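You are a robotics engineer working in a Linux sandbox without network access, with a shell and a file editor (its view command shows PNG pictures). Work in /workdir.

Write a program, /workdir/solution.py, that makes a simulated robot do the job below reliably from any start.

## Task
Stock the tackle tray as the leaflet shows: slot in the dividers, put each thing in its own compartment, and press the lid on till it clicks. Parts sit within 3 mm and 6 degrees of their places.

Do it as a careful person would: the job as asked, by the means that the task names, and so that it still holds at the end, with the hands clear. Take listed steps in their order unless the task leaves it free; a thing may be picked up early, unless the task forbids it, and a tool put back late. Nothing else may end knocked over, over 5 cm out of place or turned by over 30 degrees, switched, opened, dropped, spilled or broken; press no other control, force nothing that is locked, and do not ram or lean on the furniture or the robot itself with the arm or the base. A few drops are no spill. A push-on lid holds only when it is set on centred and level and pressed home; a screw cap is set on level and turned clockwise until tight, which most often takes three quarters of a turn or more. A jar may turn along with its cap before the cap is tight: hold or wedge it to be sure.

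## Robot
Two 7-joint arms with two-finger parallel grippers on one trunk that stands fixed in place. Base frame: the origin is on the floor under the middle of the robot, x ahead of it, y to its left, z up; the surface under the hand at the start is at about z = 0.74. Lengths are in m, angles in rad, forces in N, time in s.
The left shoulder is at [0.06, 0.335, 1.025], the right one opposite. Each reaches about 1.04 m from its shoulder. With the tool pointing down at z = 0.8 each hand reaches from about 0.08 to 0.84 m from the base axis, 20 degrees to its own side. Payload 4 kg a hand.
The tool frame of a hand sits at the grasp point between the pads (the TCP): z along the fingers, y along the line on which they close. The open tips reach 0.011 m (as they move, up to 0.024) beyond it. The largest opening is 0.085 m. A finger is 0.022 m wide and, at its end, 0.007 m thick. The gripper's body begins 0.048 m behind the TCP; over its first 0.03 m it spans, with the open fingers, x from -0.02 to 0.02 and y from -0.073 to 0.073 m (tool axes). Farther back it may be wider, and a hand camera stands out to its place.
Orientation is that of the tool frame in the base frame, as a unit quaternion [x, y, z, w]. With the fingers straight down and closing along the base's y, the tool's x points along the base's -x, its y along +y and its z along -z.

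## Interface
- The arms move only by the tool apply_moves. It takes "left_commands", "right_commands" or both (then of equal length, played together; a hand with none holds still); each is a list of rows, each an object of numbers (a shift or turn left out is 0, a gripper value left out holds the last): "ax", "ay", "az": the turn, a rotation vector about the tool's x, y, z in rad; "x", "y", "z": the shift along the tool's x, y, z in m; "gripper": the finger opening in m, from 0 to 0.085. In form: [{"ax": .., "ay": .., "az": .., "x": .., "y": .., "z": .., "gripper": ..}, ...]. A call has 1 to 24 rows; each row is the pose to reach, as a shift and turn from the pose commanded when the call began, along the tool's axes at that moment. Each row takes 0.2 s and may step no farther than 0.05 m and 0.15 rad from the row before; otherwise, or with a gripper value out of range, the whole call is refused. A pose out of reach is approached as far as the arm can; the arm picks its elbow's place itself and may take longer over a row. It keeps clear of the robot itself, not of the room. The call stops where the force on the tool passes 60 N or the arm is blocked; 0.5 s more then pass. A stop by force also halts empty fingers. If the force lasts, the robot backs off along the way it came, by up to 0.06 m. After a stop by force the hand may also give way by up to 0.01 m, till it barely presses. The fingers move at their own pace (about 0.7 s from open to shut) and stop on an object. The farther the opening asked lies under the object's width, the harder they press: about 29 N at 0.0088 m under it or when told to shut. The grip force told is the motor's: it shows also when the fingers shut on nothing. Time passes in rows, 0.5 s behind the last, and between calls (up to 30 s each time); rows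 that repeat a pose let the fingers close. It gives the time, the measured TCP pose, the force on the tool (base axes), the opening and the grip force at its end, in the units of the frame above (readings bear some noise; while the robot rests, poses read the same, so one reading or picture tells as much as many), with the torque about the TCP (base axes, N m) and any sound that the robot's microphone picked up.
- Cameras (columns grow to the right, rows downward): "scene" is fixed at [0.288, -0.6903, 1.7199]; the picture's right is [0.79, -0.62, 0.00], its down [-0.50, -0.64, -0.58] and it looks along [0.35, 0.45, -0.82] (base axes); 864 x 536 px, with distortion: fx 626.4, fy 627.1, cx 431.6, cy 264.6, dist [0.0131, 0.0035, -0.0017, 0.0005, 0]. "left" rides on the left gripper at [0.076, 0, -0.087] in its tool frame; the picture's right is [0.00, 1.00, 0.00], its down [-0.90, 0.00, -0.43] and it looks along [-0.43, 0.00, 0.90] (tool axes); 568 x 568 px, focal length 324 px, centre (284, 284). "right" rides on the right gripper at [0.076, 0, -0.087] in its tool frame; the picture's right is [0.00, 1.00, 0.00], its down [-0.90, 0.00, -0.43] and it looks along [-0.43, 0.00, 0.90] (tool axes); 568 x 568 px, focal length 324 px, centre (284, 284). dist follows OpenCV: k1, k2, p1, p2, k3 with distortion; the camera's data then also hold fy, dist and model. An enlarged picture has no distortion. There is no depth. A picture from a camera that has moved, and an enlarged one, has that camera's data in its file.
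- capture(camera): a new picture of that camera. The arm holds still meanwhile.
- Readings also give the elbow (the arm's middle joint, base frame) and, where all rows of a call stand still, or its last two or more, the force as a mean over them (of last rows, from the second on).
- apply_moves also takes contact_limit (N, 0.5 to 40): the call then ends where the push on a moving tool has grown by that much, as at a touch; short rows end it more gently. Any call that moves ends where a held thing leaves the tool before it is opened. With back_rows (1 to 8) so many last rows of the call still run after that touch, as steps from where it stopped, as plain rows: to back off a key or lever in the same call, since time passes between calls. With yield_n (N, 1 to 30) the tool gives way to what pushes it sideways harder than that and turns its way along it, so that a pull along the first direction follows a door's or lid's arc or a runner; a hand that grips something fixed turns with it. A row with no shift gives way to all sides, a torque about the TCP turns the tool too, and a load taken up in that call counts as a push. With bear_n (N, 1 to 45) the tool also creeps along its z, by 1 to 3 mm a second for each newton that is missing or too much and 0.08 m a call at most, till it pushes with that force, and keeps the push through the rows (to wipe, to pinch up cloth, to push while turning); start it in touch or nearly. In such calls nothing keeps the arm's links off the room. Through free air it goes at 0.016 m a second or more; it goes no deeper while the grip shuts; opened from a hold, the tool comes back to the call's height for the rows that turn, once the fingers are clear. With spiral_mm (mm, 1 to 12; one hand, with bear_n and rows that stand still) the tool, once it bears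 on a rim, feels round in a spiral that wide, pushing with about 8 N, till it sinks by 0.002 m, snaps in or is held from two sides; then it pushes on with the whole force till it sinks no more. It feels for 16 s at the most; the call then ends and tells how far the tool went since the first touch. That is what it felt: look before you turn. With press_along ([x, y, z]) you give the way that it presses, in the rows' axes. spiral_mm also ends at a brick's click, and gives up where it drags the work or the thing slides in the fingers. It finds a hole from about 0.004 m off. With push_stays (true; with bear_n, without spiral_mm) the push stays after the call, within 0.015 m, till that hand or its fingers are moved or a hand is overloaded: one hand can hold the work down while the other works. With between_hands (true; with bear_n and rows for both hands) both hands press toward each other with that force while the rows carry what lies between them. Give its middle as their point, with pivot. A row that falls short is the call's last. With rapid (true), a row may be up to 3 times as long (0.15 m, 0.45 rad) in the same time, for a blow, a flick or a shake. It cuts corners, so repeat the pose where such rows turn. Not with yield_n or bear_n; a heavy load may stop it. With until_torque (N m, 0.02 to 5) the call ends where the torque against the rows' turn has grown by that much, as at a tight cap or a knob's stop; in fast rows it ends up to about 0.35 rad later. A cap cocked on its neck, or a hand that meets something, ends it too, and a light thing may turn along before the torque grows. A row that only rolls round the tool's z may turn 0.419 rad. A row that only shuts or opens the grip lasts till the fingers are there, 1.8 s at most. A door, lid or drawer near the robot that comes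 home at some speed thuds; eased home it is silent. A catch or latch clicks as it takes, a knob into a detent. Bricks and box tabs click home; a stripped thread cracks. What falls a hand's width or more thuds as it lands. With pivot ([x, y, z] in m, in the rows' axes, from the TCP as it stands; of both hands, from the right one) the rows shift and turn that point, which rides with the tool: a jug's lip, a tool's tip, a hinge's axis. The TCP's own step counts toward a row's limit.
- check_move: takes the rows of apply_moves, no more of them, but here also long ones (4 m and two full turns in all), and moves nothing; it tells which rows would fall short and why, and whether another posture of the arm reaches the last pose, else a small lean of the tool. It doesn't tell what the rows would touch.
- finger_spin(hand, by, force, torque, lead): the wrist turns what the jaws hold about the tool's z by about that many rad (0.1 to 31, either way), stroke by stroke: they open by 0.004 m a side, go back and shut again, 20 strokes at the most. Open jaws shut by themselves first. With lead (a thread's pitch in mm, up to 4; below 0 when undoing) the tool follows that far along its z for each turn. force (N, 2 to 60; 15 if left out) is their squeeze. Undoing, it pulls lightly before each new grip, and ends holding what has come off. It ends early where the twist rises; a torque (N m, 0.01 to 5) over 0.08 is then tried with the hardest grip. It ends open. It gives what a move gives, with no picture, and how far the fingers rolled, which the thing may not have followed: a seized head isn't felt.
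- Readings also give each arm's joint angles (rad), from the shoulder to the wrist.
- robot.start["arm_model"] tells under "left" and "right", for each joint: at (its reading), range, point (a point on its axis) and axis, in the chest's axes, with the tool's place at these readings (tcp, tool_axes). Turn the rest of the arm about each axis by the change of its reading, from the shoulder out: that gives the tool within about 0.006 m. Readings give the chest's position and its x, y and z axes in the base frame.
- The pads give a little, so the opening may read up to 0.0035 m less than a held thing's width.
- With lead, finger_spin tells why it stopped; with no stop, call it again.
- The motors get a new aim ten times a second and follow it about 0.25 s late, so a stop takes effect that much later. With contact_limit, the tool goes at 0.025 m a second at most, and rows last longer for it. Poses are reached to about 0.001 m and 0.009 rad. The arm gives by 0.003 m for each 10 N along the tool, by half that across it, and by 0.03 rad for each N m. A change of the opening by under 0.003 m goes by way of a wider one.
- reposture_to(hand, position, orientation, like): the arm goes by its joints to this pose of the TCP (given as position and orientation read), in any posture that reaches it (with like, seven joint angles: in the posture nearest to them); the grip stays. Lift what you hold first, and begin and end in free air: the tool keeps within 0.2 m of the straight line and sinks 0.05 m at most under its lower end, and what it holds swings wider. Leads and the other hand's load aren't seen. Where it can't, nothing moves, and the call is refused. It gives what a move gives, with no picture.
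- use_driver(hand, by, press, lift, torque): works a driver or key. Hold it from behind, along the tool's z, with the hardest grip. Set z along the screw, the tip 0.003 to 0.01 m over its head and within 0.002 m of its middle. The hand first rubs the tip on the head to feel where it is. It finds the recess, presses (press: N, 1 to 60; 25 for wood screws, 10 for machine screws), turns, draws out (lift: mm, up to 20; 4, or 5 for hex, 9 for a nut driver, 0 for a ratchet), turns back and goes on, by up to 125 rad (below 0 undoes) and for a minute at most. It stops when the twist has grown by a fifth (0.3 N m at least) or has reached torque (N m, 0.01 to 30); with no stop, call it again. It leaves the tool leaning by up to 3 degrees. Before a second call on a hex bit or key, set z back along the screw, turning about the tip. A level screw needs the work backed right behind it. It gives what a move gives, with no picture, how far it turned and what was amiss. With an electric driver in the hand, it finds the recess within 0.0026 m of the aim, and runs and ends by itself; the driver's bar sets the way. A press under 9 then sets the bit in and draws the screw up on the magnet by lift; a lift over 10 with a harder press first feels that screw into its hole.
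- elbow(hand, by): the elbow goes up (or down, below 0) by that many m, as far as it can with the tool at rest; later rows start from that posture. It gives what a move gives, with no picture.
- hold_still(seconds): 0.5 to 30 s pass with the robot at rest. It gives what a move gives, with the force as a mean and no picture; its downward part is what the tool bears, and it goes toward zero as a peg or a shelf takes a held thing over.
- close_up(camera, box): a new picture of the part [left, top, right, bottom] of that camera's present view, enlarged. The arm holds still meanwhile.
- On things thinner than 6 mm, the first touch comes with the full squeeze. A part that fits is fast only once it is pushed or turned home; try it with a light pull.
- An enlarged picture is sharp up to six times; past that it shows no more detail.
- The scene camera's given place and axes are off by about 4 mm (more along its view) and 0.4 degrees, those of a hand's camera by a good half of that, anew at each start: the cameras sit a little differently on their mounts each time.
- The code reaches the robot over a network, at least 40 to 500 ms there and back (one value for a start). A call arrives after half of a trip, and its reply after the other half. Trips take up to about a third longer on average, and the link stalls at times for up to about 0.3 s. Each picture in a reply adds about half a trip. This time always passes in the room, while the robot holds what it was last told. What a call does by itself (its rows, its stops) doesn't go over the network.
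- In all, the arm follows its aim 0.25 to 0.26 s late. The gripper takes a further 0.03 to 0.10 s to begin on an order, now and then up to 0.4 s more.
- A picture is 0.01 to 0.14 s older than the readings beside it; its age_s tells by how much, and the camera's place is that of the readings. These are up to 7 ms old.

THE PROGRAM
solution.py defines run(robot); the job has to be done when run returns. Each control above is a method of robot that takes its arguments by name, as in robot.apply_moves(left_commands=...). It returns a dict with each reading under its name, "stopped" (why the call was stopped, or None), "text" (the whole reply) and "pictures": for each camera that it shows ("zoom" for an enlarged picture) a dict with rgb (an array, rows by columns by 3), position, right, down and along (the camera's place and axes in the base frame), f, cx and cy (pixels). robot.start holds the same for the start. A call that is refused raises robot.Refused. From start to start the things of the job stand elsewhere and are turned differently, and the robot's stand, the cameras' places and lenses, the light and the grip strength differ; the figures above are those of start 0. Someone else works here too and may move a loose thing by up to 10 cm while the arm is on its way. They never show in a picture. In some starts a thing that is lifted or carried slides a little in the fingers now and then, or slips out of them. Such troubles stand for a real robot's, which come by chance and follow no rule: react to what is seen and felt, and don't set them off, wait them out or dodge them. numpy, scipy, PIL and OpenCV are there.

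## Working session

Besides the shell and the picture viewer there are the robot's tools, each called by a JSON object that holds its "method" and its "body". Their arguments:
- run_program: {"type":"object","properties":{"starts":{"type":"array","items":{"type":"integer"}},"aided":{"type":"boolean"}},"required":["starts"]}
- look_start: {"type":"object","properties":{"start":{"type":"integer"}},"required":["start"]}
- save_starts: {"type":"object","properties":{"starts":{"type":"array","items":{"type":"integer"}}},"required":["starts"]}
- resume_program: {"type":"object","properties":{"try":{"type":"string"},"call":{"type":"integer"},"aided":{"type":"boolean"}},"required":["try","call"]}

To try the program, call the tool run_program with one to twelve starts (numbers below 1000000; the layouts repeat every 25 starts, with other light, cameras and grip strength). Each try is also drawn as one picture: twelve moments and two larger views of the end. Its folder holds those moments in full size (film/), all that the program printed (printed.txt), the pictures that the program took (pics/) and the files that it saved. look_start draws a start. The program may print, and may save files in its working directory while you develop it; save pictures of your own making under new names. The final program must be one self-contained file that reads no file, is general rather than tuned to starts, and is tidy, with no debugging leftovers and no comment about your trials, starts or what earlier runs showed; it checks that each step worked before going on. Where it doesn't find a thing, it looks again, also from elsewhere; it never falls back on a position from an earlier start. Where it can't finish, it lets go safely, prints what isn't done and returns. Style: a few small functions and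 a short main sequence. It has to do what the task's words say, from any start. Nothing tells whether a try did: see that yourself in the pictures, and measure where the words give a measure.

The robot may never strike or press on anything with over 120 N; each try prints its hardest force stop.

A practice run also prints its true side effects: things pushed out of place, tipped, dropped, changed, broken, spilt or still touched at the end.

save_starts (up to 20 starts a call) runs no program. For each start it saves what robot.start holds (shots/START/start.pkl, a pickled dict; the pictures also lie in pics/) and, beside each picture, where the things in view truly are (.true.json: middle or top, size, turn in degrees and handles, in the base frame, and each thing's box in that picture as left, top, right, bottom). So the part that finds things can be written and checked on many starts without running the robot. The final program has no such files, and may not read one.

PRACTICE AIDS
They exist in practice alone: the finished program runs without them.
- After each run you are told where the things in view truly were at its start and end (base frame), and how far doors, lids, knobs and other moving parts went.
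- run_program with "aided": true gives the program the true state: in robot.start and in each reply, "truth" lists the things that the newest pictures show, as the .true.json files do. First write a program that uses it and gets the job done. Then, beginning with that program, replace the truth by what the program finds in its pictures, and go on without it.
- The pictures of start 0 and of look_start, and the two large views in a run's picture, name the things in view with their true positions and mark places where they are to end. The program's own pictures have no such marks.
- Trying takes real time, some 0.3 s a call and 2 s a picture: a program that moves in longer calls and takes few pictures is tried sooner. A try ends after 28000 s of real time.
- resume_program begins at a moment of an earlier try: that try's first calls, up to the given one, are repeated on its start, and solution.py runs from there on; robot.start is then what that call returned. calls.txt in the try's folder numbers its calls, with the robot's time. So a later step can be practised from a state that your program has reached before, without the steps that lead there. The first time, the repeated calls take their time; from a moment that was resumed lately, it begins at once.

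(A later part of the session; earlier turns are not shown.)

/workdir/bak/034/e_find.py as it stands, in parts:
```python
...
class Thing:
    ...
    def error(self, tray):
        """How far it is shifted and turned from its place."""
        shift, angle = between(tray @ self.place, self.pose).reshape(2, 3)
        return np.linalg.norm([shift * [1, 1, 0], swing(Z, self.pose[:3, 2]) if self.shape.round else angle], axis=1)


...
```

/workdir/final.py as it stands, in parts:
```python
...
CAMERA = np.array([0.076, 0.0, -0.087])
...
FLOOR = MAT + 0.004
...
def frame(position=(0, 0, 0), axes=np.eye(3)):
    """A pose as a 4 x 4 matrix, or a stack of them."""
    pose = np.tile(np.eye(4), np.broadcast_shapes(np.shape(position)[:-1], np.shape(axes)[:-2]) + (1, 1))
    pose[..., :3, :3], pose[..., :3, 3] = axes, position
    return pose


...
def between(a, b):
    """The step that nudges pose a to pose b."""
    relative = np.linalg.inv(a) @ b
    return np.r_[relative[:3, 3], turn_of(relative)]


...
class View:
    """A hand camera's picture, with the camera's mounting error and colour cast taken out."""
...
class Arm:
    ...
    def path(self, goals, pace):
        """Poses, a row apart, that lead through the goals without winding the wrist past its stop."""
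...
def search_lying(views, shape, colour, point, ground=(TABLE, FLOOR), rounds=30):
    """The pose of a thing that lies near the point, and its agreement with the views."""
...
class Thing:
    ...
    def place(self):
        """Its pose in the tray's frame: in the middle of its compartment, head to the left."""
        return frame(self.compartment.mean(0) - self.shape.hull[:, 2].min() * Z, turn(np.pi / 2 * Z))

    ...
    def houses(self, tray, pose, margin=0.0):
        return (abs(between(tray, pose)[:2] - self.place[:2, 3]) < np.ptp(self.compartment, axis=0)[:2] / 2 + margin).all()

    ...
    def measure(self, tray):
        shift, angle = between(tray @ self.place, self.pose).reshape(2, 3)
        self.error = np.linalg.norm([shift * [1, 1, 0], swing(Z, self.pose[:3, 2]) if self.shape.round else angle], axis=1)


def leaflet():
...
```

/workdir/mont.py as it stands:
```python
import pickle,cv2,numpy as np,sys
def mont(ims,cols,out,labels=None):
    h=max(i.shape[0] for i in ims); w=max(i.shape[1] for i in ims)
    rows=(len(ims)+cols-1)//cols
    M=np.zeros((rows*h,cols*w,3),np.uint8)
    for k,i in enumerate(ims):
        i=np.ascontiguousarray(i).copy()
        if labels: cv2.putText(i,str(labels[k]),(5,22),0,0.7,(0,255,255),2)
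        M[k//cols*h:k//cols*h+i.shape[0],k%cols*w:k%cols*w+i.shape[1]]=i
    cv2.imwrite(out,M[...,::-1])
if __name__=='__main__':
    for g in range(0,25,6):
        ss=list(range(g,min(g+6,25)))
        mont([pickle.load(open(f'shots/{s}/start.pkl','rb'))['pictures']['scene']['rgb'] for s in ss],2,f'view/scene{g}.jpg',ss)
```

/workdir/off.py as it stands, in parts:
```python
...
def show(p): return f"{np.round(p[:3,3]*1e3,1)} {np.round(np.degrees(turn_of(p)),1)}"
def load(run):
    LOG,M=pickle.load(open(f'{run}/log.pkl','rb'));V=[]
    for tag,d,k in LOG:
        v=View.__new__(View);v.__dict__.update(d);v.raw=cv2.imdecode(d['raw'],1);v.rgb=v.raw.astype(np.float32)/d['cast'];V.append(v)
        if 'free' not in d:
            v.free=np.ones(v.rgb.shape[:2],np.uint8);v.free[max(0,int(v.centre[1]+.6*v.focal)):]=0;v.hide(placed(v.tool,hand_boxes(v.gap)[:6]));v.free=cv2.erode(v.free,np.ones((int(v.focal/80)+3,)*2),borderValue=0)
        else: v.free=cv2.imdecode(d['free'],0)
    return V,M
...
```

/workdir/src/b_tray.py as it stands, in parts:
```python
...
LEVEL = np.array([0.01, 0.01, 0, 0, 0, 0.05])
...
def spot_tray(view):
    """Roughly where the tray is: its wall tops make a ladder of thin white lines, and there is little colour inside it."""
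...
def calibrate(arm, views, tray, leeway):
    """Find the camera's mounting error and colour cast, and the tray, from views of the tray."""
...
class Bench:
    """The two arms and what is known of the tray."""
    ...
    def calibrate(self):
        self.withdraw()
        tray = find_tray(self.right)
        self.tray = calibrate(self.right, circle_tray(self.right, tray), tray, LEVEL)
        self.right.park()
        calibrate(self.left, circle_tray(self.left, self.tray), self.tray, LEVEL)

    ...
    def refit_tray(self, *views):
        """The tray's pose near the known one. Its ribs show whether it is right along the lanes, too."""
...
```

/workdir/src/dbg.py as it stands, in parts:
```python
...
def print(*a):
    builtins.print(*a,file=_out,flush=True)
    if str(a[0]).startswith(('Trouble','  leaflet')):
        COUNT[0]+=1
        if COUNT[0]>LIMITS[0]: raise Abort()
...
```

View /workdir/view/a.jpg

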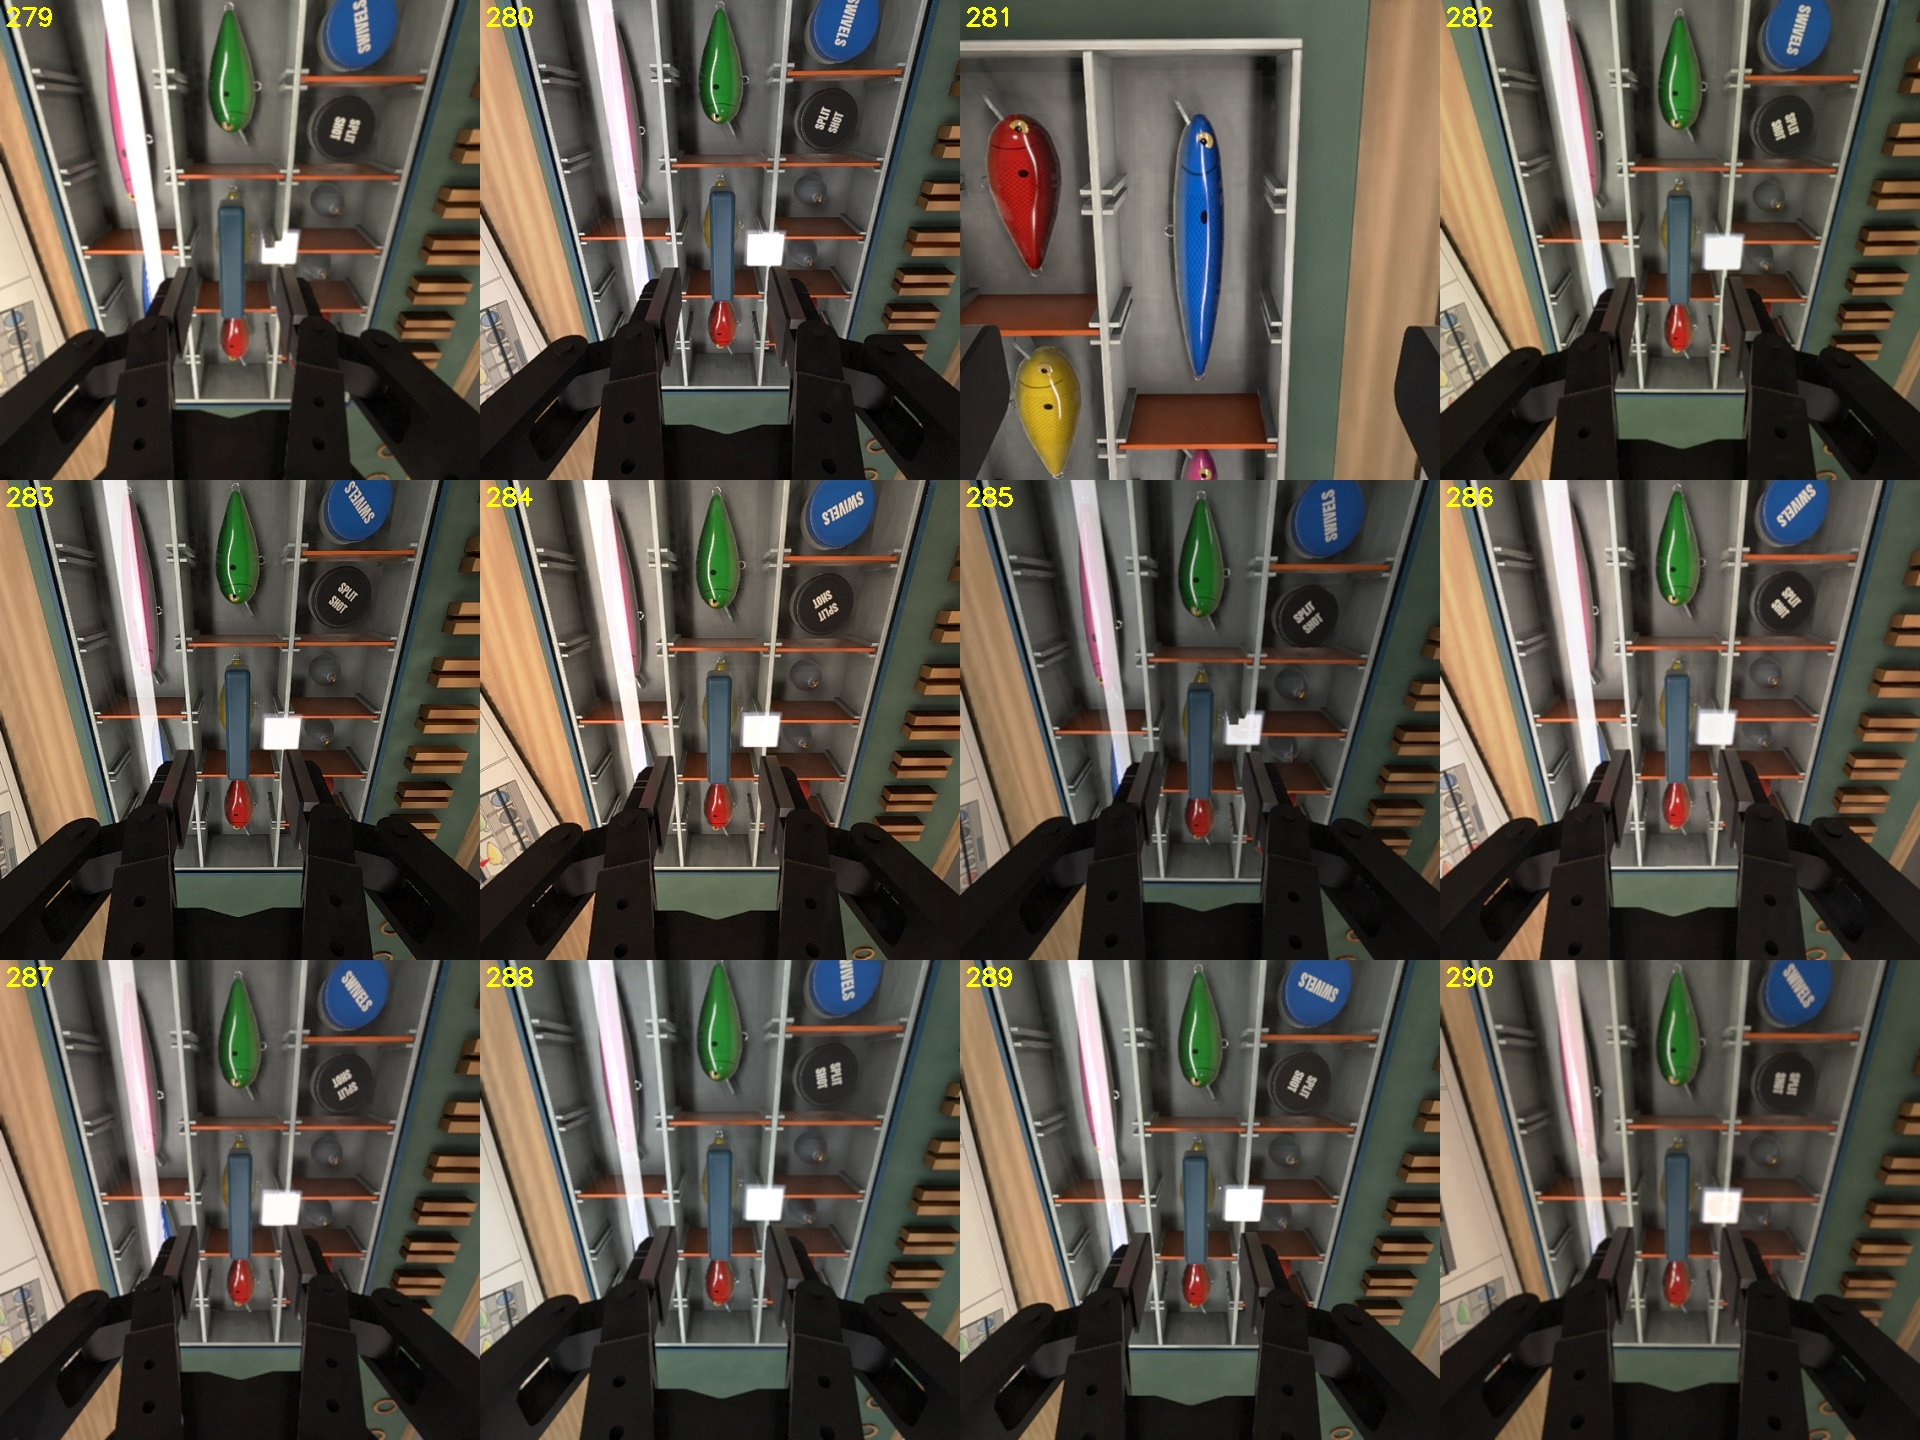

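```bash
cd /workdir && ls; ls start0 start0/pics shots/104/pics; python -c "
import json
d=json.load(open('shots/104/pics/000_scene.true.json'))
print(type(d), list(d) if isinstance(d,dict) else len(d))
for t in (d if isinstance(d,list) else d['things']): print(t)
" | cut -c1-260 | tail -20
```

```text
__pycache__
bak
cal22.npy
dr.py
dv.sh
e1.py
e2.py
ed.py
ends.py
final.py
fit0.py
fl.sh
geo0.py
hist.py
lg.sh
lib0.py
mk.sh
mont.py
off.py
pics
runs
shots
sm.sh
solution.py
src
start0
t1.py
t10.py
t11.py
t12.py
t13.py
t14.py
t15.py
t16.py
t17.py
t18.pkl
t18.py
t19.py
t2.py
t20.pkl
t20.py
t21.py
t22.py
t23.py
t24.py
t25.py
t26.py
t27.py
t28.py
t29.py
t3.py
t30.py
t31.py
t32.py
t33.pkl
t33.py
t34.py
t35.py
t36.py
t37.pkl
t37.py
t38.py
t39.py
t4.py
t40.py
t5.py
t6.py
t7.py
t8.py
t9.py
th.sh
tidy.py
tr.py
tr48.txt
undef.py
view
vw.py
shots/104/pics:
000_left.json
000_left.png
000_left.true.json
000_right.json
000_right.png
000_right.true.json
000_scene.json
000_scene.png
000_scene.true.json

start0:
pics

start0/pics:
000_left.json
000_left.png
000_right.json
000_right.png
000_scene.json
000_scene.png
<class 'dict'> ['time_s', 'things']
{'name': 'divider', 'centre': [0.57, -0.104, 0.767], 'size': [0.057, 0.002, 0.034], 'yaw': 0.0, 'tilt': 0, 'foot_top_z': [0.75, 0.784], 'box': [364, 247, 390, 266]}
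{'name': 'divider', 'centre': [0.57, -0.14, 0.767], 'size': [0.057, 0.002, 0.034], 'yaw': 0.0, 'tilt': 0, 'foot_top_z': [0.75, 0.784], 'box': [369, 259, 397, 278]}
{'name': 'divider', 'centre': [0.57, -0.176, 0.767], 'size': [0.057, 0.002, 0.034], 'yaw': 0.0, 'tilt': 0, 'foot_top_z': [0.75, 0.784], 'box': [375, 272, 402, 291]}
{'name': 'divider', 'centre': [0.57, -0.212, 0.767], 'size': [0.057, 0.002, 0.034], 'yaw': 0.0, 'tilt': 0, 'foot_top_z': [0.75, 0.784], 'box': [381, 285, 410, 304]}
{'name': 'divider', 'centre': [0.57, -0.248, 0.767], 'size': [0.057, 0.002, 0.034], 'yaw': 0.0, 'tilt': 0, 'foot_top_z': [0.75, 0.784], 'box': [388, 299, 416, 318]}
{'name': 'divider', 'centre': [0.57, -0.284, 0.767], 'size': [0.057, 0.002, 0.034], 'yaw': 0.0, 'tilt': 0, 'foot_top_z': [0.75, 0.784], 'box': [395, 312, 424, 333]}
{'name': 'divider', 'centre': [0.57, -0.32, 0.767], 'size': [0.057, 0.002, 0.034], 'yaw': 0.0, 'tilt': 0, 'foot_top_z': [0.75, 0.784], 'box': [402, 327, 431, 348]}
{'name': 'divider', 'centre': [0.57, -0.356, 0.767], 'size': [0.057, 0.002, 0.034], 'yaw': 0.0, 'tilt': 0, 'foot_top_z': [0.75, 0.784], 'box': [410, 343, 439, 363]}
{'name': 'blue minnow lure', 'centre': [0.893, 0.122, 0.747], 'size': [0.106, 0.019, 0.016], 'yaw': 92.0, 'tilt': 165, 'foot_top_z': [0.736, 0.758], 'box': [458, 147, 479, 174]}
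{'name': 'pink minnow lure', 'centre': [0.774, -0.003, 0.758], 'size': [0.106, 0.019, 0.016], 'yaw': 93.0, 'tilt': 0, 'foot_top_z': [0.75, 0.766], 'box': [435, 186, 460, 217]}
{'name': 'red crankbait', 'centre': [0.772, 0.136, 0.759], 'size': [0.064, 0.026, 0.018], 'yaw': 64.0, 'tilt': 0, 'foot_top_z': [0.75, 0.768], 'box': [416, 156, 428, 175]}
{'name': 'yellow crankbait', 'centre': [0.673, 0.069, 0.759], 'size': [0.064, 0.026, 0.018], 'yaw': 103.0, 'tilt': 0, 'foot_top_z': [0.75, 0.768], 'box': [385, 184, 405, 201]}
{'name': 'green crankbait', 'centre': [0.676, 0.15, 0.759], 'size': [0.064, 0.026, 0.018], 'yaw': 58.0, 'tilt': 0, 'foot_top_z': [0.75, 0.768], 'box': [377, 162, 388, 182]}
{'name': 'round bobber', 'centre': [0.849, 0.002, 0.766], 'size': [0.029, 0.029, 0.032], 'yaw': 95.0, 'tilt': 0, 'foot_top_z': [0.75, 0.781], 'box': [468, 183, 481, 196]}
{'name': 'round bobber', 'centre': [0.517, 0.054, 0.766], 'size': [0.029, 0.029, 0.032], 'yaw': -112.0, 'tilt': 0, 'foot_top_z': [0.75, 0.781], 'box': [324, 209, 337, 222]}
{'name': 'bell sinker', 'centre': [0.741, 0.196, 0.752], 'size': [0.02, 0.02, 0.024], 'yaw': 8.0, 'tilt': 0, 'foot_top_z': [0.74, 0.764], 'box': [397, 150, 406, 162]}
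```

View /workdir/start0/pics/000_right.png

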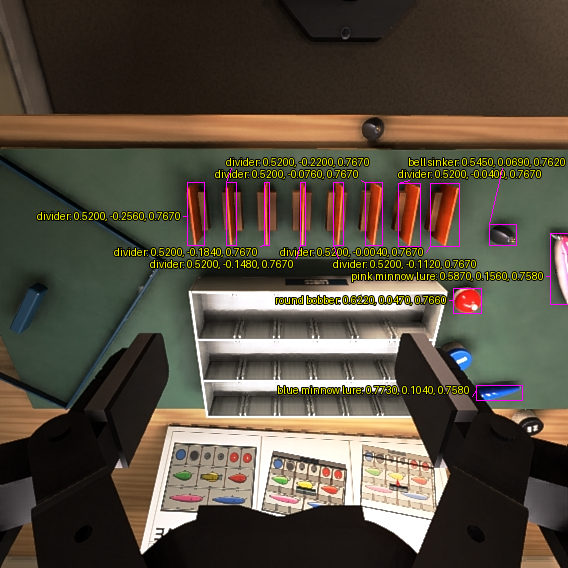

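```bash
cd /workdir; ls view pics | head -60
```

```text
pics:

view:
a.jpg
a.png
b.jpg
lid.jpg
scene0.jpg
scene12.jpg
scene18.jpg
scene24.jpg
scene6.jpg
```

```bash
cd /workdir && cat > tv.py <<'E'
# views of a tidy run, rebuilt from its pics
from off import *
import off,json
class Run:
    def __init__(s,run):
        s.dir=glob.glob(f'/workdir/runs/{run}*')[0]
        s.files={int(os.path.basename(f).split('_')[0]):f for f in glob.glob(s.dir+'/pics/*.png') if '/000_' not in f}
        s.keys=sorted(s.files);s.arms={}
        p=off.__dict__.get('print');off.print=lambda *a:None
        for side,ks in (('right',s.keys[1:5]),('left',s.keys[5:9])):
            class A: mount=np.zeros(6);cast=np.ones(3,np.float32);gap=.085
            class O: pose=frame((0,0,5));gap=.085
            A.side=side;A.other=O;s.arms[side]=A
            if side=='right': s.tray=spot_tray(s.view(s.keys[0],side))
            t=calibrate(A,[s.view(k,side) for k in ks],s.tray,LEVEL)
            if side=='right': s.tray=t
        off.print=p or print
    def view(s,k,side='right'):
        d=json.load(open(s.files[k][:-3]+'json'));d['rgb']=cv2.imread(s.files[k])[...,::-1].copy();A=s.arms[side]
        cam=frame(d['position'],np.array([d['right'],d['down'],d['along']]).T)
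        A.pose=cam@np.linalg.inv(frame(CAMERA,np.array([[0,1,0],[-.9,0,-.43],[-.43,0,.9]]).T))
        v=View(d,A);v.raw=d['rgb'];v.n=k;v.side=side;return v
    def info(s,k):
        d=json.load(open(s.files[k][:-3]+'json'));p=np.array(d['position']);R=np.array([d['right'],d['down'],d['along']]).T
        r=R@[(284-d['cx'])/d['f'],(284-d['cy'])/d['f'],1];return os.path.basename(s.files[k])[:-4],np.round(1e3*(p+r*(.76-p[2])/r[2]))[:2].astype(int).tolist(),int(p[2]*1e3),int(d['f'])
if __name__=='__main__':
    R=Run(sys.argv[1]);print(show(R.tray))
    print('; '.join(' '.join(map(str,R.info(k))) for k in R.keys if int(sys.argv[2])<=k<=int(sys.argv[3])))
E
python tv.py 048_start281 190 480; for r in runs/00[1-4]_*; do echo $r $(ls $r/pics | grep zoom.png | head -20); done | head
```

```text
[ 640.7 -279.9  790. ] [0.  0.  0.1]
197_right [569, -325] 926 323; 200_right [459, -284] 1006 323; 202_zoom [465, -370] 922 1094; 209_right [636, -324] 941 323; 210_zoom [607, -324] 941 766; 211_zoom [631, -437] 1034 1839; 219_right [628, -326] 926 323; 223_right [458, -284] 1006 323; 225_zoom [467, -406] 922 1094; 231_right [575, -370] 941 323; 233_zoom [545, -371] 941 766; 234_zoom [558, -496] 1034 1916; 245_right [570, -372] 925 323; 248_right [340, -298] 1065 323; 251_left [442, -182] 1063 323; 254_left [292, -22] 1063 323; 256_left [443, 58] 1063 323; 258_left [663, 39] 1062 323; 260_left [721, -118] 1067 323; 264_zoom [595, -69] 953 1021; 267_zoom [596, -70] 954 1033; 274_right [601, -67] 905 323; 279_right [574, -388] 930 323; 280_zoom [573, -356] 930 505; 281_zoom [558, -525] 1032 1916; 295_zoom [575, -393] 960 1021; 298_zoom [574, -396] 959 1021; 302_zoom [548, 68] 953 1082; 305_zoom [551, 65] 953 1082; 310_right [559, 70] 905 323; 316_right [575, -344] 932 323; 317_zoom [575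, -312] 932 508; 318_zoom [562, -469] 1036 1916; 330_zoom [574, -347] 958 1010; 333_zoom [573, -350] 959 1021; 336_zoom [461, 46] 956 1194; 339_zoom [464, 43] 954 1179; 343_right [478, 38] 894 323; 348_right [574, -305] 919 323; 349_zoom [573, -266] 919 466; 350_zoom [556, -410] 1034 1768; 366_zoom [575, -303] 959 1121; 369_zoom [575, -306] 959 1121; 372_zoom [413, -109] 954 1164; 375_zoom [414, -110] 954 1164; 379_right [426, -107] 894 323; 385_right [652, -199] 1138 323; 387_right [630, -278] 1034 323; 390_zoom [474, -198] 955 1149; 394_zoom [474, -197] 954 1135; 397_left [476, -199] 1060 323; 400_right [359, -281] 1064 323; 403_left [446, -169] 1060 323; 406_left [341, -26] 1062 323; 408_left [465, 68] 1061 323; 410_left [665, 57] 1060 323; 412_left [735, -113] 1064 323; 414_left [784, 160] 1060 323; 416_left [543, 206] 1063 323; 419_right [649, -303] 1063 323; 421_right [497, -415] 1066 323; 424_zoom [599, -404] 958 1179; 427_zoom [599, -408] 959 1179; 439_zoom [600, -398] 958 1094; 443_zoom [599, -403] 958 1094; 445_zoom [576, -395] 963 1010; 448_zoom [577, -393] 964 1021; 451_zoom [632, -370] 963 729; 454_zoom [632, -371] 965 735; 456_zoom [571, -349] 965 1021; 459_zoom [571, -347] 965 1021; 462_right [601, -401] 1064 323; 464_right [386, -313] 1064 323; 467_left [449, -192] 1062 323; 469_left [309, -25] 1061 323; 471_left [443, 34] 1061 323; 473_left [662, 55] 1061 323; 475_left [723, -106] 1065 323; 477_left [762, 117] 1060 323; 479_left [546, 257] 1063 323
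runs/002_start1
runs/004_start1 001_zoom.png 002_zoom.png 003_zoom.png 004_zoom.png 005_zoom.png 006_zoom.png 007_zoom.png 008_zoom.png 009_zoom.png
```

View /workdir/runs/048_start281/film.png

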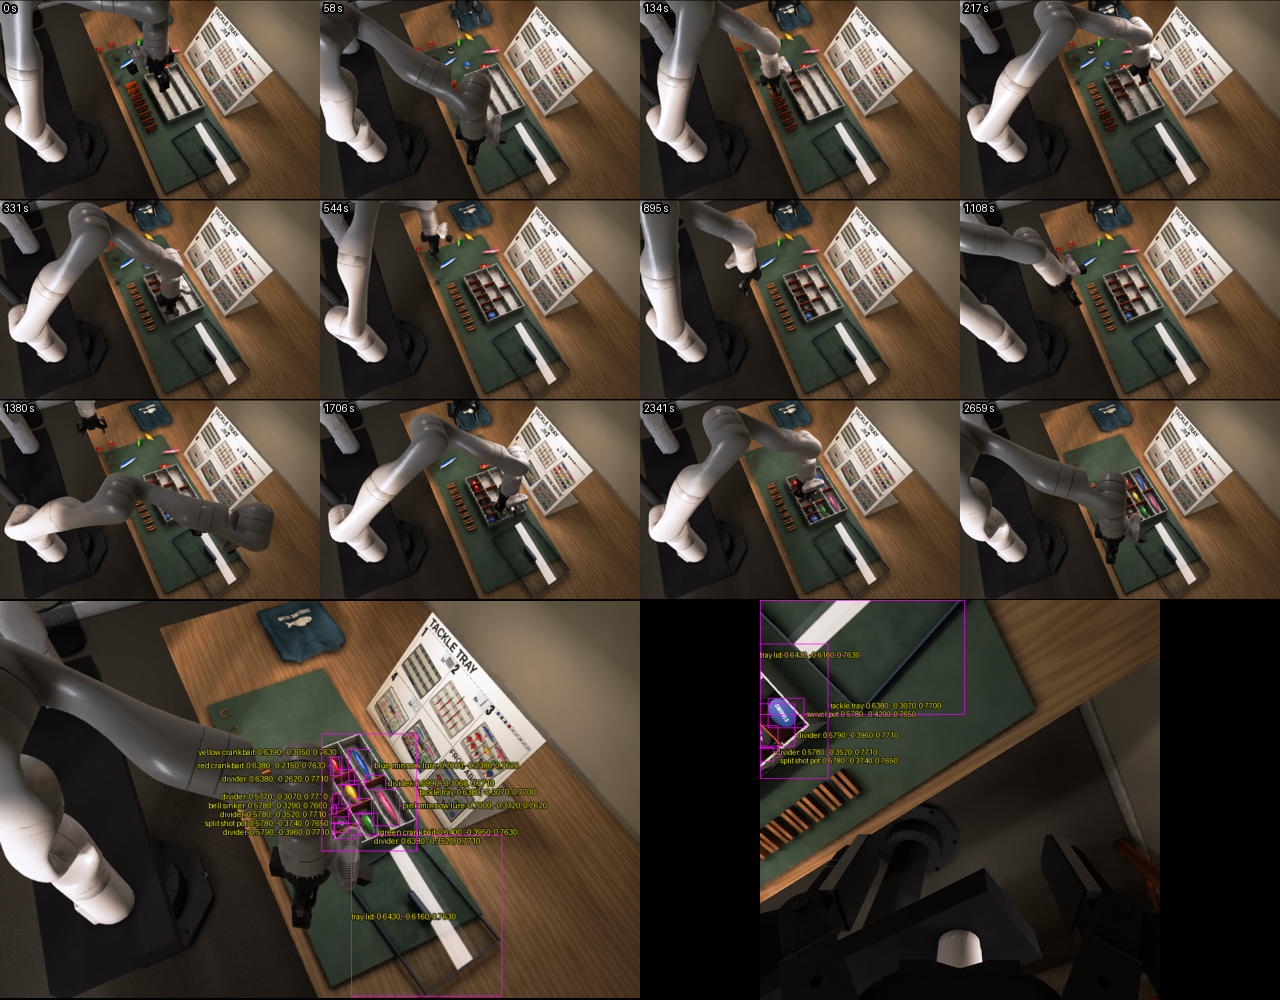

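```bash
cd /workdir && ls runs | head -12; ls runs/001*/pics runs/003*/pics 2>/dev/null | head -30; python - <<'E'
import glob,cv2,numpy as np
fs=sorted(glob.glob('/workdir/runs/00[1-6]*/pics/*zoom.png'))[:24]
ims=[]
for f in fs:
    im=cv2.resize(cv2.imread(f),(200,200));cv2.putText(im,f.split('/')[-3][:3]+f.split('/')[-1][:3],(2,14),0,.5,(0,255,255),1);ims.append(im)
while len(ims)%8: ims.append(0*im)
cv2.imwrite('/workdir/view/a.jpg',np.vstack([np.hstack(ims[i:i+8]) for i in range(0,len(ims),8)]))
E
```

```text
002_start1
004_start1
005_start22
006_start22
007_start1
008_start1
009_start16
009_start19
009_start27
009_start36
009_start42
009_start53
```

View /workdir/view/a.jpg

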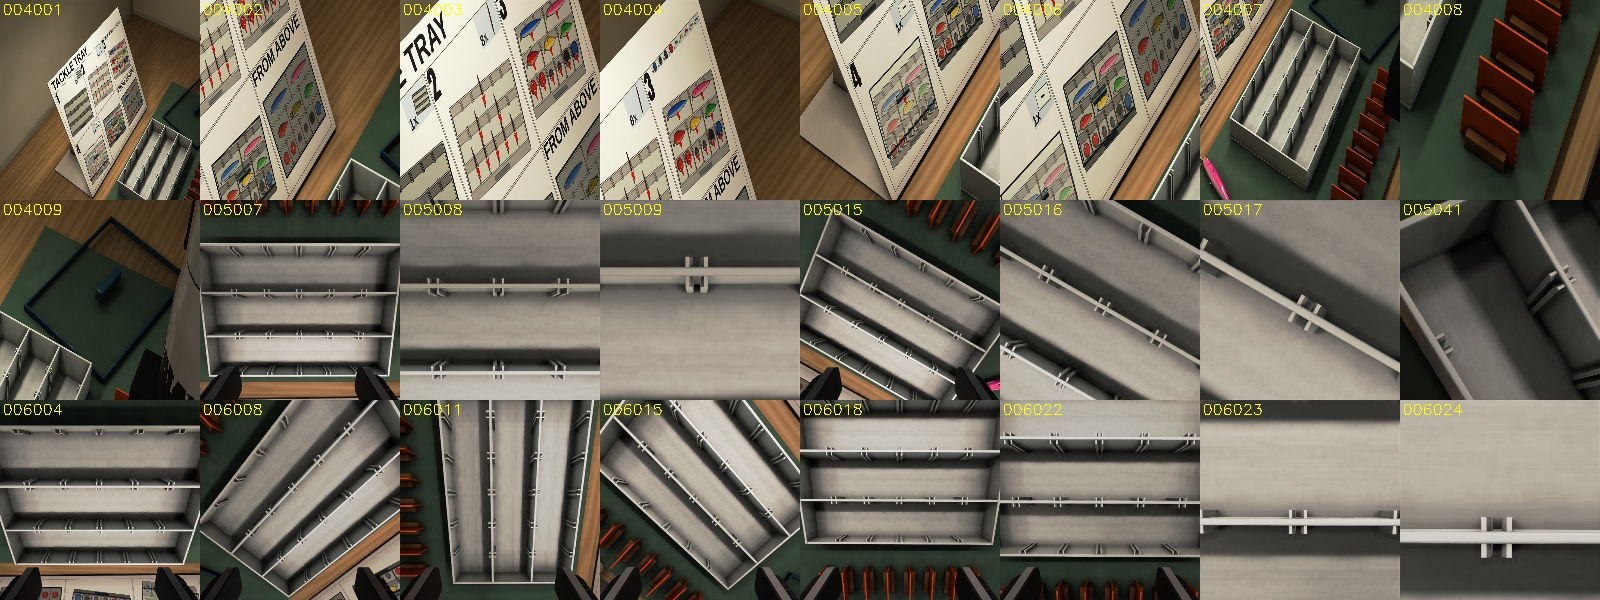

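```bash
cd /workdir && cat > t41.py <<'E'
from tv import *
from multiprocessing import Pool
def job(run):
    R=Run(run);out=[];off.print=lambda *a:None
    B=Bench.__new__(Bench);B.tray=R.tray
    for a,b in zip(R.keys,R.keys[1:]):
        A,Bb=R.info(a),R.info(b)
        if a<100 or 'zoom' not in A[0] or 'zoom' not in Bb[0] or np.hypot(*np.subtract(A[1],Bb[1]))>25 or b-a<2: continue
        p=frame(np.r_[np.add(A[1],Bb[1])/2e3,.76])
        th=next((t for t in leaflet() if t.houses(B.tray,p)),None)
        if th is None: continue
        views=[R.view(a),R.view(b)]
        try: B.tray=B.refit_tray(*views)
        except Trouble: continue
        th.pose,ag=search_lying(views,th.shape,th.colour,(B.tray@th.place)[:3,3],(FLOOR,FLOOR));th.measure(B.tray)
        d=(between(B.tray,th.pose)[:3]-th.place[:3,3])*1e3
        out.append((run,th.name,a,d,np.degrees(th.error[1]),ag.mean()))
    return out
O=sum(Pool(2).map(job,[os.path.basename(r) for r in sorted(glob.glob(f'runs/{sys.argv[1]}_*'))]),[])
pickle.dump(O,open(f't41_{sys.argv[1]}.pkl','wb'))
for run in sorted({o[0] for o in O}):
    print(run[-3:],' | '.join(t.name[:3]+t.name.split()[1][0]+' '+' > '.join(f'{o[3][0]:.1f},{o[3][1]:.1f}'+(f'@{o[4]:.0f}' if o[4]>3 else '') for o in O if o[:2]==(run,t.name)) for t in leaflet()))
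E
time python t41.py 048
```

```text
279 blum 1.6,-1.7 > 1.6,-1.9 | pinm 0.2,-0.5 > -1.1,-1.1 > -1.2,-0.5 | redc 0.2,-0.4 > -0.5,-0.6 | yelc -0.5,0.5 > -0.5,0.6 | grec -0.3,-0.4 > -0.0,-0.4 | firb 0.8,-0.4 > 0.7,0.4 | secb 0.3,1.0 > 0.6,0.9 | firs 1.2,-0.4 > 1.1,-1.9 | secs -0.8,-0.8 > -0.9,-0.8 | spls -0.2,-0.3 > -0.1,-0.2 | swip -0.7,0.7 > -0.5,0.4
280 blum -0.9,-1.4 | pinm -0.4,-0.6 | redc -0.1,-0.7 | yelc 0.5,0.3 | grec 0.3,-0.3 | firb -1.1,1.4 | secb  | firs  | secs  | spls  | swip 
281 blum 1.1,-1.1 > 1.0,-1.0 | pinm -0.0,-0.3 > -0.3,-0.3 | redc -0.2,0.5 > -0.1,0.8 | yelc 0.7,0.6 > 0.9,0.8 | grec -26.0,-4.7@158 > -3.1,-3.5@96 > -2.6,0.9@179 > 0.6,0.3 > 0.8,0.3 | firb 0.3,-0.3 > -0.3,-6.1@35 > -0.3,1.8 | secb 0.6,0.1 > -0.7,7.5 > 0.3,6.7 > 1.1,7.1 > 1.1,6.2 > 2.1,6.3 > 2.2,6.7 > 1.7,8.4@25 > -2.3,-0.3 | firs  | secs -0.0,-0.7 > 11.4,6.7@62 > -2.2,12.4 > -2.1,11.7 > -3.1,10.3@173 > -2.6,7.0@92 > 0.0,0.6 | spls -0.2,-0.2 > -0.3,0.2 > -1.9,-2.9 > 0.2,0.2 > -0.0,0.4 | swip 0.6,1.7 > -11.7,5.5 > -11.8,5.3 > -12.3,5.5 > -8.1,1.9 > -0.7,-0.6 > -0.4,-0.3
282 blum 0.3,-0.8 > 0.5,-0.7 | pinm -0.6,0.2 > 0.1,-0.8 | redc -1.7,-5.9@171 > 0.0,-5.5@145 > -3.4,1.1@177 > -2.5,-0.0@174 > -0.9,-1.3@178 > 0.2,0.7 > -0.0,0.6 | yelc -0.4,0.5 > -0.1,0.2 | grec -0.6,0.9 > -0.4,0.3 | firb -1.5,0.4@34 > 1.1,0.1 > 1.7,0.1 | secb 1.4,0.2 > 1.5,-0.4 | firs 20.7,1.6@66 > -0.2,0.2 > 0.2,-0.0 | secs 20.3,-7.1@115 > 6.5,-7.8@109 > 19.0,-1.3@48 > 6.6,-8.2@110 > 19.5,6.4@77 > 20.1,5.9@143 > 5.4,0.3@63 > 4.7,2.8@92 > 5.1,2.6@97 > 5.6,1.6@113 > -1.5,8.7@69 > 0.6,-2.5@115 > -0.9,0.6 > -1.0,0.5 | spls -4.4,3.3 > -0.9,0.8 > -0.3,0.6 > -0.4,0.5 > -0.0,0.5 | swip 10.3,1.7 > 0.3,0.8 > 0.9,0.4
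283 blum -1.3,-0.6 | pinm -1.0,-1.2 | redc -0.7,0.0 | yelc 0.5,-0.1 | grec -0.3,-0.4 | firb 0.8,0.1 | secb 4.7,-0.3 > -0.8,-0.3 > -1.2,-0.1 | firs -0.7,-0.8 | secs 0.6,-0.2 | spls 0.2,-1.1 | swip 6.8,-2.6 > 3.2,-1.6 > 3.0,-1.3 > -1.2,-0.7 > -1.0,-0.4
284 blum -0.5,0.7 > -0.6,-0.1 | pinm 2.5,-0.3@28 > -1.4,-0.6@3 > -1.3,-0.0 | redc -0.9,-0.2 > -0.2,0.2 | yelc -1.6,-0.5 > -1.5,-0.8 | grec 0.3,-0.0 > 0.5,0.1 | firb 1.2,1.6 > 1.7,1.6 | secb 0.8,1.1 > 1.0,0.6 | firs 0.8,-0.1 > 0.8,-0.3 | secs 0.4,0.2 > 0.5,0.2 | spls -2.7,-0.8 > 0.0,0.7 > 0.0,0.1 > -0.2,-0.2 | swip -1.2,-0.3 > -1.2,-0.1
285 blum 0.9,0.2 > 0.9,-0.4 | pinm -0.4,-0.0 > -0.2,0.0 | redc 0.2,-1.3 > 0.3,-1.3 | yelc -0.4,-0.8 > -0.2,-0.5 | grec -0.1,-0.3 > 0.0,-0.4 | firb 1.4,-0.2 > 1.3,-0.2 | secb 0.1,-1.1 > -0.1,-0.3 | firs -0.1,0.4 > -0.1,0.4 | secs 0.7,-0.6 > 0.4,-0.4 | spls 1.9,1.0 > 1.4,0.9 | swip 0.5,0.5 > -0.4,0.6
286 blum 0.2,0.5 > 0.3,0.4 | pinm -0.0,-1.8@3 > -0.1,-2.1 | redc 0.2,-0.0 > 0.1,-0.0 | yelc -0.5,-0.1 > -0.4,-0.1 | grec -0.7,-0.8 > -0.6,-0.8 | firb -0.4,0.8 > -0.4,0.7 | secb 0.1,0.0 > -0.2,-0.2 | firs -0.2,-0.1 > -0.3,-0.1 | secs 20.4,-8.2@79 > -0.4,-0.2 > -0.3,-0.3 | spls 15.9,-0.3 > -8.6,-0.5 > -9.1,-0.5 > -0.9,-0.8 > -1.4,-0.7 | swip 1.2,-0.6 > 1.0,-0.6
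287 blum -2.2,0.3 > -2.1,0.1 | pinm 0.5,0.2 > 0.4,0.1 | redc -0.3,0.0 > -0.2,-0.3 | yelc 0.6,-0.8 > 0.7,-0.7 | grec 0.1,0.4 > -0.1,0.4 | firb -0.3,1.0 > 0.1,1.6 | secb 1.3,-0.1 > 1.2,0.6 | firs 0.7,0.4 > 0.7,0.4 | secs 0.0,-0.0 > -0.2,0.1 | spls -0.4,0.0 > -0.6,0.1 | swip -3.5,2.1 > -0.3,0.4 > -0.1,0.3 > -0.4,0.5
288 blum -0.3,-0.2 > -0.4,-0.1 | pinm 2.8,-1.1@26 > -0.5,-2.4 > -0.5,-2.6 | redc 0.2,-0.8 > 0.2,-0.6 | yelc -0.5,-0.1 > -0.3,0.0 | grec -0.0,0.2 > -0.2,-0.0 | firb -0.3,0.4 > 0.0,0.3 | secb 0.4,0.7 > 0.7,0.7 | firs -0.1,-0.4 > -0.2,-0.3 | secs -0.4,0.0 > -0.5,-0.1 | spls -1.3,1.7 > -1.4,2.3 > -0.6,-0.2 > -0.2,-0.4 | swip -1.3,-0.2 > -1.3,-0.4
289 blum -0.5,-0.9 | pinm -1.1,0.2@3 | redc 0.9,-0.7 | yelc -1.1,-0.3 | grec -2.4,0.0 | firb -0.4,-0.8 | secb 0.0,0.5 | firs -0.0,0.1 | secs 0.9,-1.5 | spls 1.0,-0.6 | swip -0.4,-0.0
290 blum 1.1,-0.3 | pinm 0.1,-0.6 | redc 0.4,-0.1 | yelc -0.5,0.6 | grec 0.1,0.4 | firb 0.2,0.9 | secb 0.8,1.2 | firs 0.5,-1.3 | secs 1.2,-0.9 | spls -3.5,0.2 > -1.0,-0.2 > -0.7,0.1 | swip 0.8,0.0
real	3m10.014s
user	5m59.340s
sys	0m4.478s
```

```bash
cd /workdir && python - <<'E'
import pickle,numpy as np
for o in pickle.load(open('t41_048.pkl','rb')):
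    if '281' in o[0]: print(o[2],o[1],np.round(o[3][:2],1),round(o[4]),round(float(o[5]),2),end='; ')
E
echo; python tv.py 048_start281 480 1000 | sed 's/_zoom/z/g; s/_right/r/g; s/_left/l/g; s/ 323;/;/g; s/[][,]//g'
```

```text
330 split shot pot [-0.2 -0.2] 0 0.79; 366 second sinker [-0.  -0.7] 1 0.69; 424 swivel pot [0.6 1.7] 0 1.04; 439 swivel pot [-11.7   5.5] 0 0.64; 443 swivel pot [-11.8   5.3] 1 0.82; 445 swivel pot [-12.3   5.5] 0 0.99; 451 green crankbait [-26.   -4.7] 158 0.39; 456 split shot pot [-0.3  0.2] 1 0.73; 672 second bobber [0.6 0.1] 1 1.05; 707 first bobber [ 0.3 -0.3] 2 1.04; 752 green crankbait [-3.1 -3.5] 96 0.56; 781 green crankbait [-2.6  0.9] 179 0.97; 858 yellow crankbait [0.7 0.6] 1 0.99; 890 red crankbait [-0.2  0.5] 1 0.97; 923 pink minnow [-0.  -0.3] 1 0.98; 954 blue minnow [ 1.1 -1.1] 0 1.01; 985 green crankbait [0.6 0.3] 1 0.96; 990 swivel pot [-8.1  1.9] 0 0.98; 993 swivel pot [-0.7 -0.6] 0 0.73; 1003 swivel pot [-0.4 -0.3] 0 1.02; 1008 split shot pot [-1.9 -2.9] 0 0.78; 1011 split shot pot [0.2 0.2] 0 0.64; 1023 split shot pot [-0.   0.4] 0 0.79; 1028 second sinker [11.4  6.7] 62 0.61; 1031 second sinker [-2.2 12.4] 1 0.69; 1033 second sinker [-2.1 11.7] 0 0.67; 1036 second sinker [-3.1 10.3] 173 0.52; 1043 second sinker [-2.6  7. ] 92 0.69; 1090 second sinker [0.  0.6] 1 0.68; 1095 second bobber [-0.7  7.5] 0 0.99; 1098 second bobber [0.3 6.7] 0 0.89; 1109 second bobber [1.1 7.1] 1 1.03; 1112 second bobber [1.1 6.2] 1 0.86; 1120 second bobber [2.1 6.3] 2 1.03; 1123 second bobber [2.2 6.7] 1 0.97; 1133 second bobber [1.7 8.4] 25 0.99; 1161 second bobber [-2.3 -0.3] 2 1.04; 1172 first bobber [-0.3 -6.1] 35 0.98; 1199 first bobber [-0.3  1.8] 2 1.03; 1205 green crankbait [0.8 0.3] 1 0.96; 1210 yellow crankbait [0.9 0.8] 2 1.0; 1215 red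 crankbait [-0.1  0.8] 1 0.97; 1220 pink minnow [-0.3 -0.3] 2 0.99; 1225 blue minnow [ 1. -1.] 2 0.99; 
 640.7 -279.9  790.  0.  0.  0.1
482r 635 -351 1062; 484r 469 -405 1061; 487z 374 -183 953 1164; 490z 377 -186 954 1179; 493l 379 -186 1060; 496r 345 -320 1064; 499l 461 -161 1060; 501l 320 -16 1062; 503l 452 71 1063; 505l 677 36 1061; 508l 711 -109 1064; 510l 775 101 1063; 512l 569 224 1062; 515r 650 -329 1062; 517r 448 -440 1062; 520z 376 -343 955 1179; 523z 376 -346 953 1164; 525r 379 -345 1063; 529r 312 -332 1065; 532l 446 -166 1060; 534l 308 -27 1063; 536l 416 28 1062; 538l 653 24 1061; 540l 742 -151 1065; 542l 796 145 1064; 544l 572 191 1061; 548r 643 -348 1064; 550r 453 -407 1064; 552z 376 -320 956 1194; 555z 376 -324 954 1179; 557r 378 -321 1065; 560r 353 -305 1065; 563l 457 -149 1061; 565l 308 3 1062; 567l 444 39 1064; 569l 637 30 1061; 571l 740 -109 1066; 573l 720 155 1062; 575l 563 218 1062; 578r 663 -337 1066; 580r 468 -399 1066; 583z 371 -162 955 1210; 586z 375 -169 955 1210; 589l 376 -166 1061; 592r 355 -315 1065; 595l 469 -185 1061; 597l 313 -22 1063; 599l 456 49 1062; 601l 662 44 1061; 603l 726 -118 1065; 605l 781 127 1064; 607l 542 241 1061; 611r 626 -282 1065; 613r 451 -382 1064; 615z 373 -299 956 1210; 618z 374 -305 954 1194; 620r 377 -300 1065; 624r 335 -335 1065; 628l 437 -223 1060; 630l 286 -18 1064; 632l 432 70 1063; 634l 676 60 1060; 636l 753 -116 1065; 638l 785 137 1061; 640l 521 230 1062; 643r 620 -333 1064; 645r 446 -423 1064; 649z 397 154 954 1121; 652z 394 149 954 1121; 656r 412 151 887; 661r 572 -211 923; 662z 572 -171 923 476; 663z 556 -303 1032 1483; 672z 572 -211 958 1033; 675z 571 -216 958 1033; 679z 473 161 953 1121; 683z 471 156 953 1121; 688r 486 166 888; 693r 571 -165 926; 694z 571 -124 926 479; 695z 554 -245 1033 1352; 707z 572 -167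 960 1033; 710z 571 -171 960 1045; 713z 610 106 953 910; 716z 616 101 953 910; 719r 632 122 902; 724r 632 -353 925; 725z 632 -411 925 484; 726z 633 -493 1032 1916; 737z 631 -371 960 851; 740z 632 -369 960 851; 744r 652 -203 1140; 746r 630 -304 1036; 749z 620 -404 959 843; 752z 621 -402 960 843; 781z 622 -404 957 836; 784z 622 -402 958 836; 796r 653 -204 1139; 798r 630 -302 1035; 800z 578 -95 955 859; 803z 578 -94 955 867; 805z 677 117 947 892; 808z 675 118 948 884; 816l 685 94 894; 829z 632 -13 953 851; 832z 631 -13 952 851; 839r 631 -11 897; 844r 636 -287 920; 845z 636 -268 920 462; 846z 635 -399 1034 1735; 858z 636 -301 958 843; 861z 636 -302 959 843; 864z 669 -115 956 884; 868z 670 -116 955 875; 870r 667 -112 897; 875r 634 -195 921; 876z 635 -176 921 462; 877z 636 -287 1035 1459; 890z 637 -211 958 843; 893z 637 -212 959 843; 896z 749 -37 948 686; 899z 752 -43 949 686; 905r 756 -34 906; 910r 699 -375 934; 911z 699 -345 934 474; 912z 712 -486 1036 1916; 923z 700 -368 959 643; 926z 698 -370 959 638; 929z 505 -9 955 676; 932z 508 -12 954 676; 935r 517 -6 893; 940r 699 -230 919; 941z 699 -196 919 469; 942z 713 -314 1036 1507; 954z 700 -234 959 643; 957z 699 -235 959 643; 960z 536 -94 954 828; 963z 534 -90 955 828; 966r 539 -67 894; 971r 639 -380 920; 972z 639 -439 920 494; 973z 638 -511 1035 1916; 985z 638 -391 959 843; 988z 639 -390 959 851; 990z 575 -390 959 1010; 993z 575 -394 959 1010
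```

```bash
cd /workdir && cat > pv.py <<'E'
import sys,glob,cv2,numpy as np
n,c=int(sys.argv[1]),int(sys.argv[2]);ims=[]
for a in sys.argv[3:]:
    if '_' in a: r=a;continue
    f=glob.glob(f'/workdir/runs/{r}/pics/{int(a):03d}_*.png')[0];im=cv2.resize((255*(cv2.imread(f)/255.)**.7).astype(np.uint8),(n,n),interpolation=cv2.INTER_AREA);cv2.putText(im,a,(4,18),0,.6,(0,255,255),2);ims.append(im)
while len(ims)%c: ims.append(0*im)
cv2.imwrite('/workdir/view/a.jpg',np.vstack([np.hstack(ims[i:i+c]) for i in range(0,len(ims),c)]))
E
python pv.py 400 4 048_start281 713 719 724 725 726 737 740 746; grep -n "" runs/048_start281/calls.txt | awk -F: '{print $2}' | awk '/capture|close_up/{n++} {print n, $0}' > /tmp/c.txt; N=$(ls runs/048_start281/pics/*.png | sed 's/.*\///' | awk -F_ '$1>0 && $1<=719' | wc -l); awk -v N=$N '$1>=N && $1<=N+5' /tmp/c.txt | cut -c1-100
```

```text
210 657 1538.2 s capture
210 658 1540.7 s apply_moves
210 659 1542.3 s apply_moves
210 660 1546.5 s apply_moves
210 661 1550.6 s apply_moves
211 662 1550.9 s capture
212 663 1551.3 s close_up
213 664 1551.7 s close_up
213 665 1553.9 s apply_moves
213 666 1557.5 s apply_moves
213 667 1558.6 s apply_moves
213 668 1559.9 s apply_moves
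213 669 1561.0 s apply_moves
213 670 1562.4 s apply_moves
213 671 1563.8 s apply_moves
213 672 1566.2 s apply_moves
213 673 1567.9 s apply_moves
213 674 1569.8 s apply_moves
214 675 1570.1 s close_up
214 676 1575.8 s apply_moves
214 677 1577.0 s apply_moves
215 678 1577.2 s close_up
215 679 1583.7 s apply_moves
215 680 1586.5 s apply_moves
215 681 1589.8 s apply_moves
```

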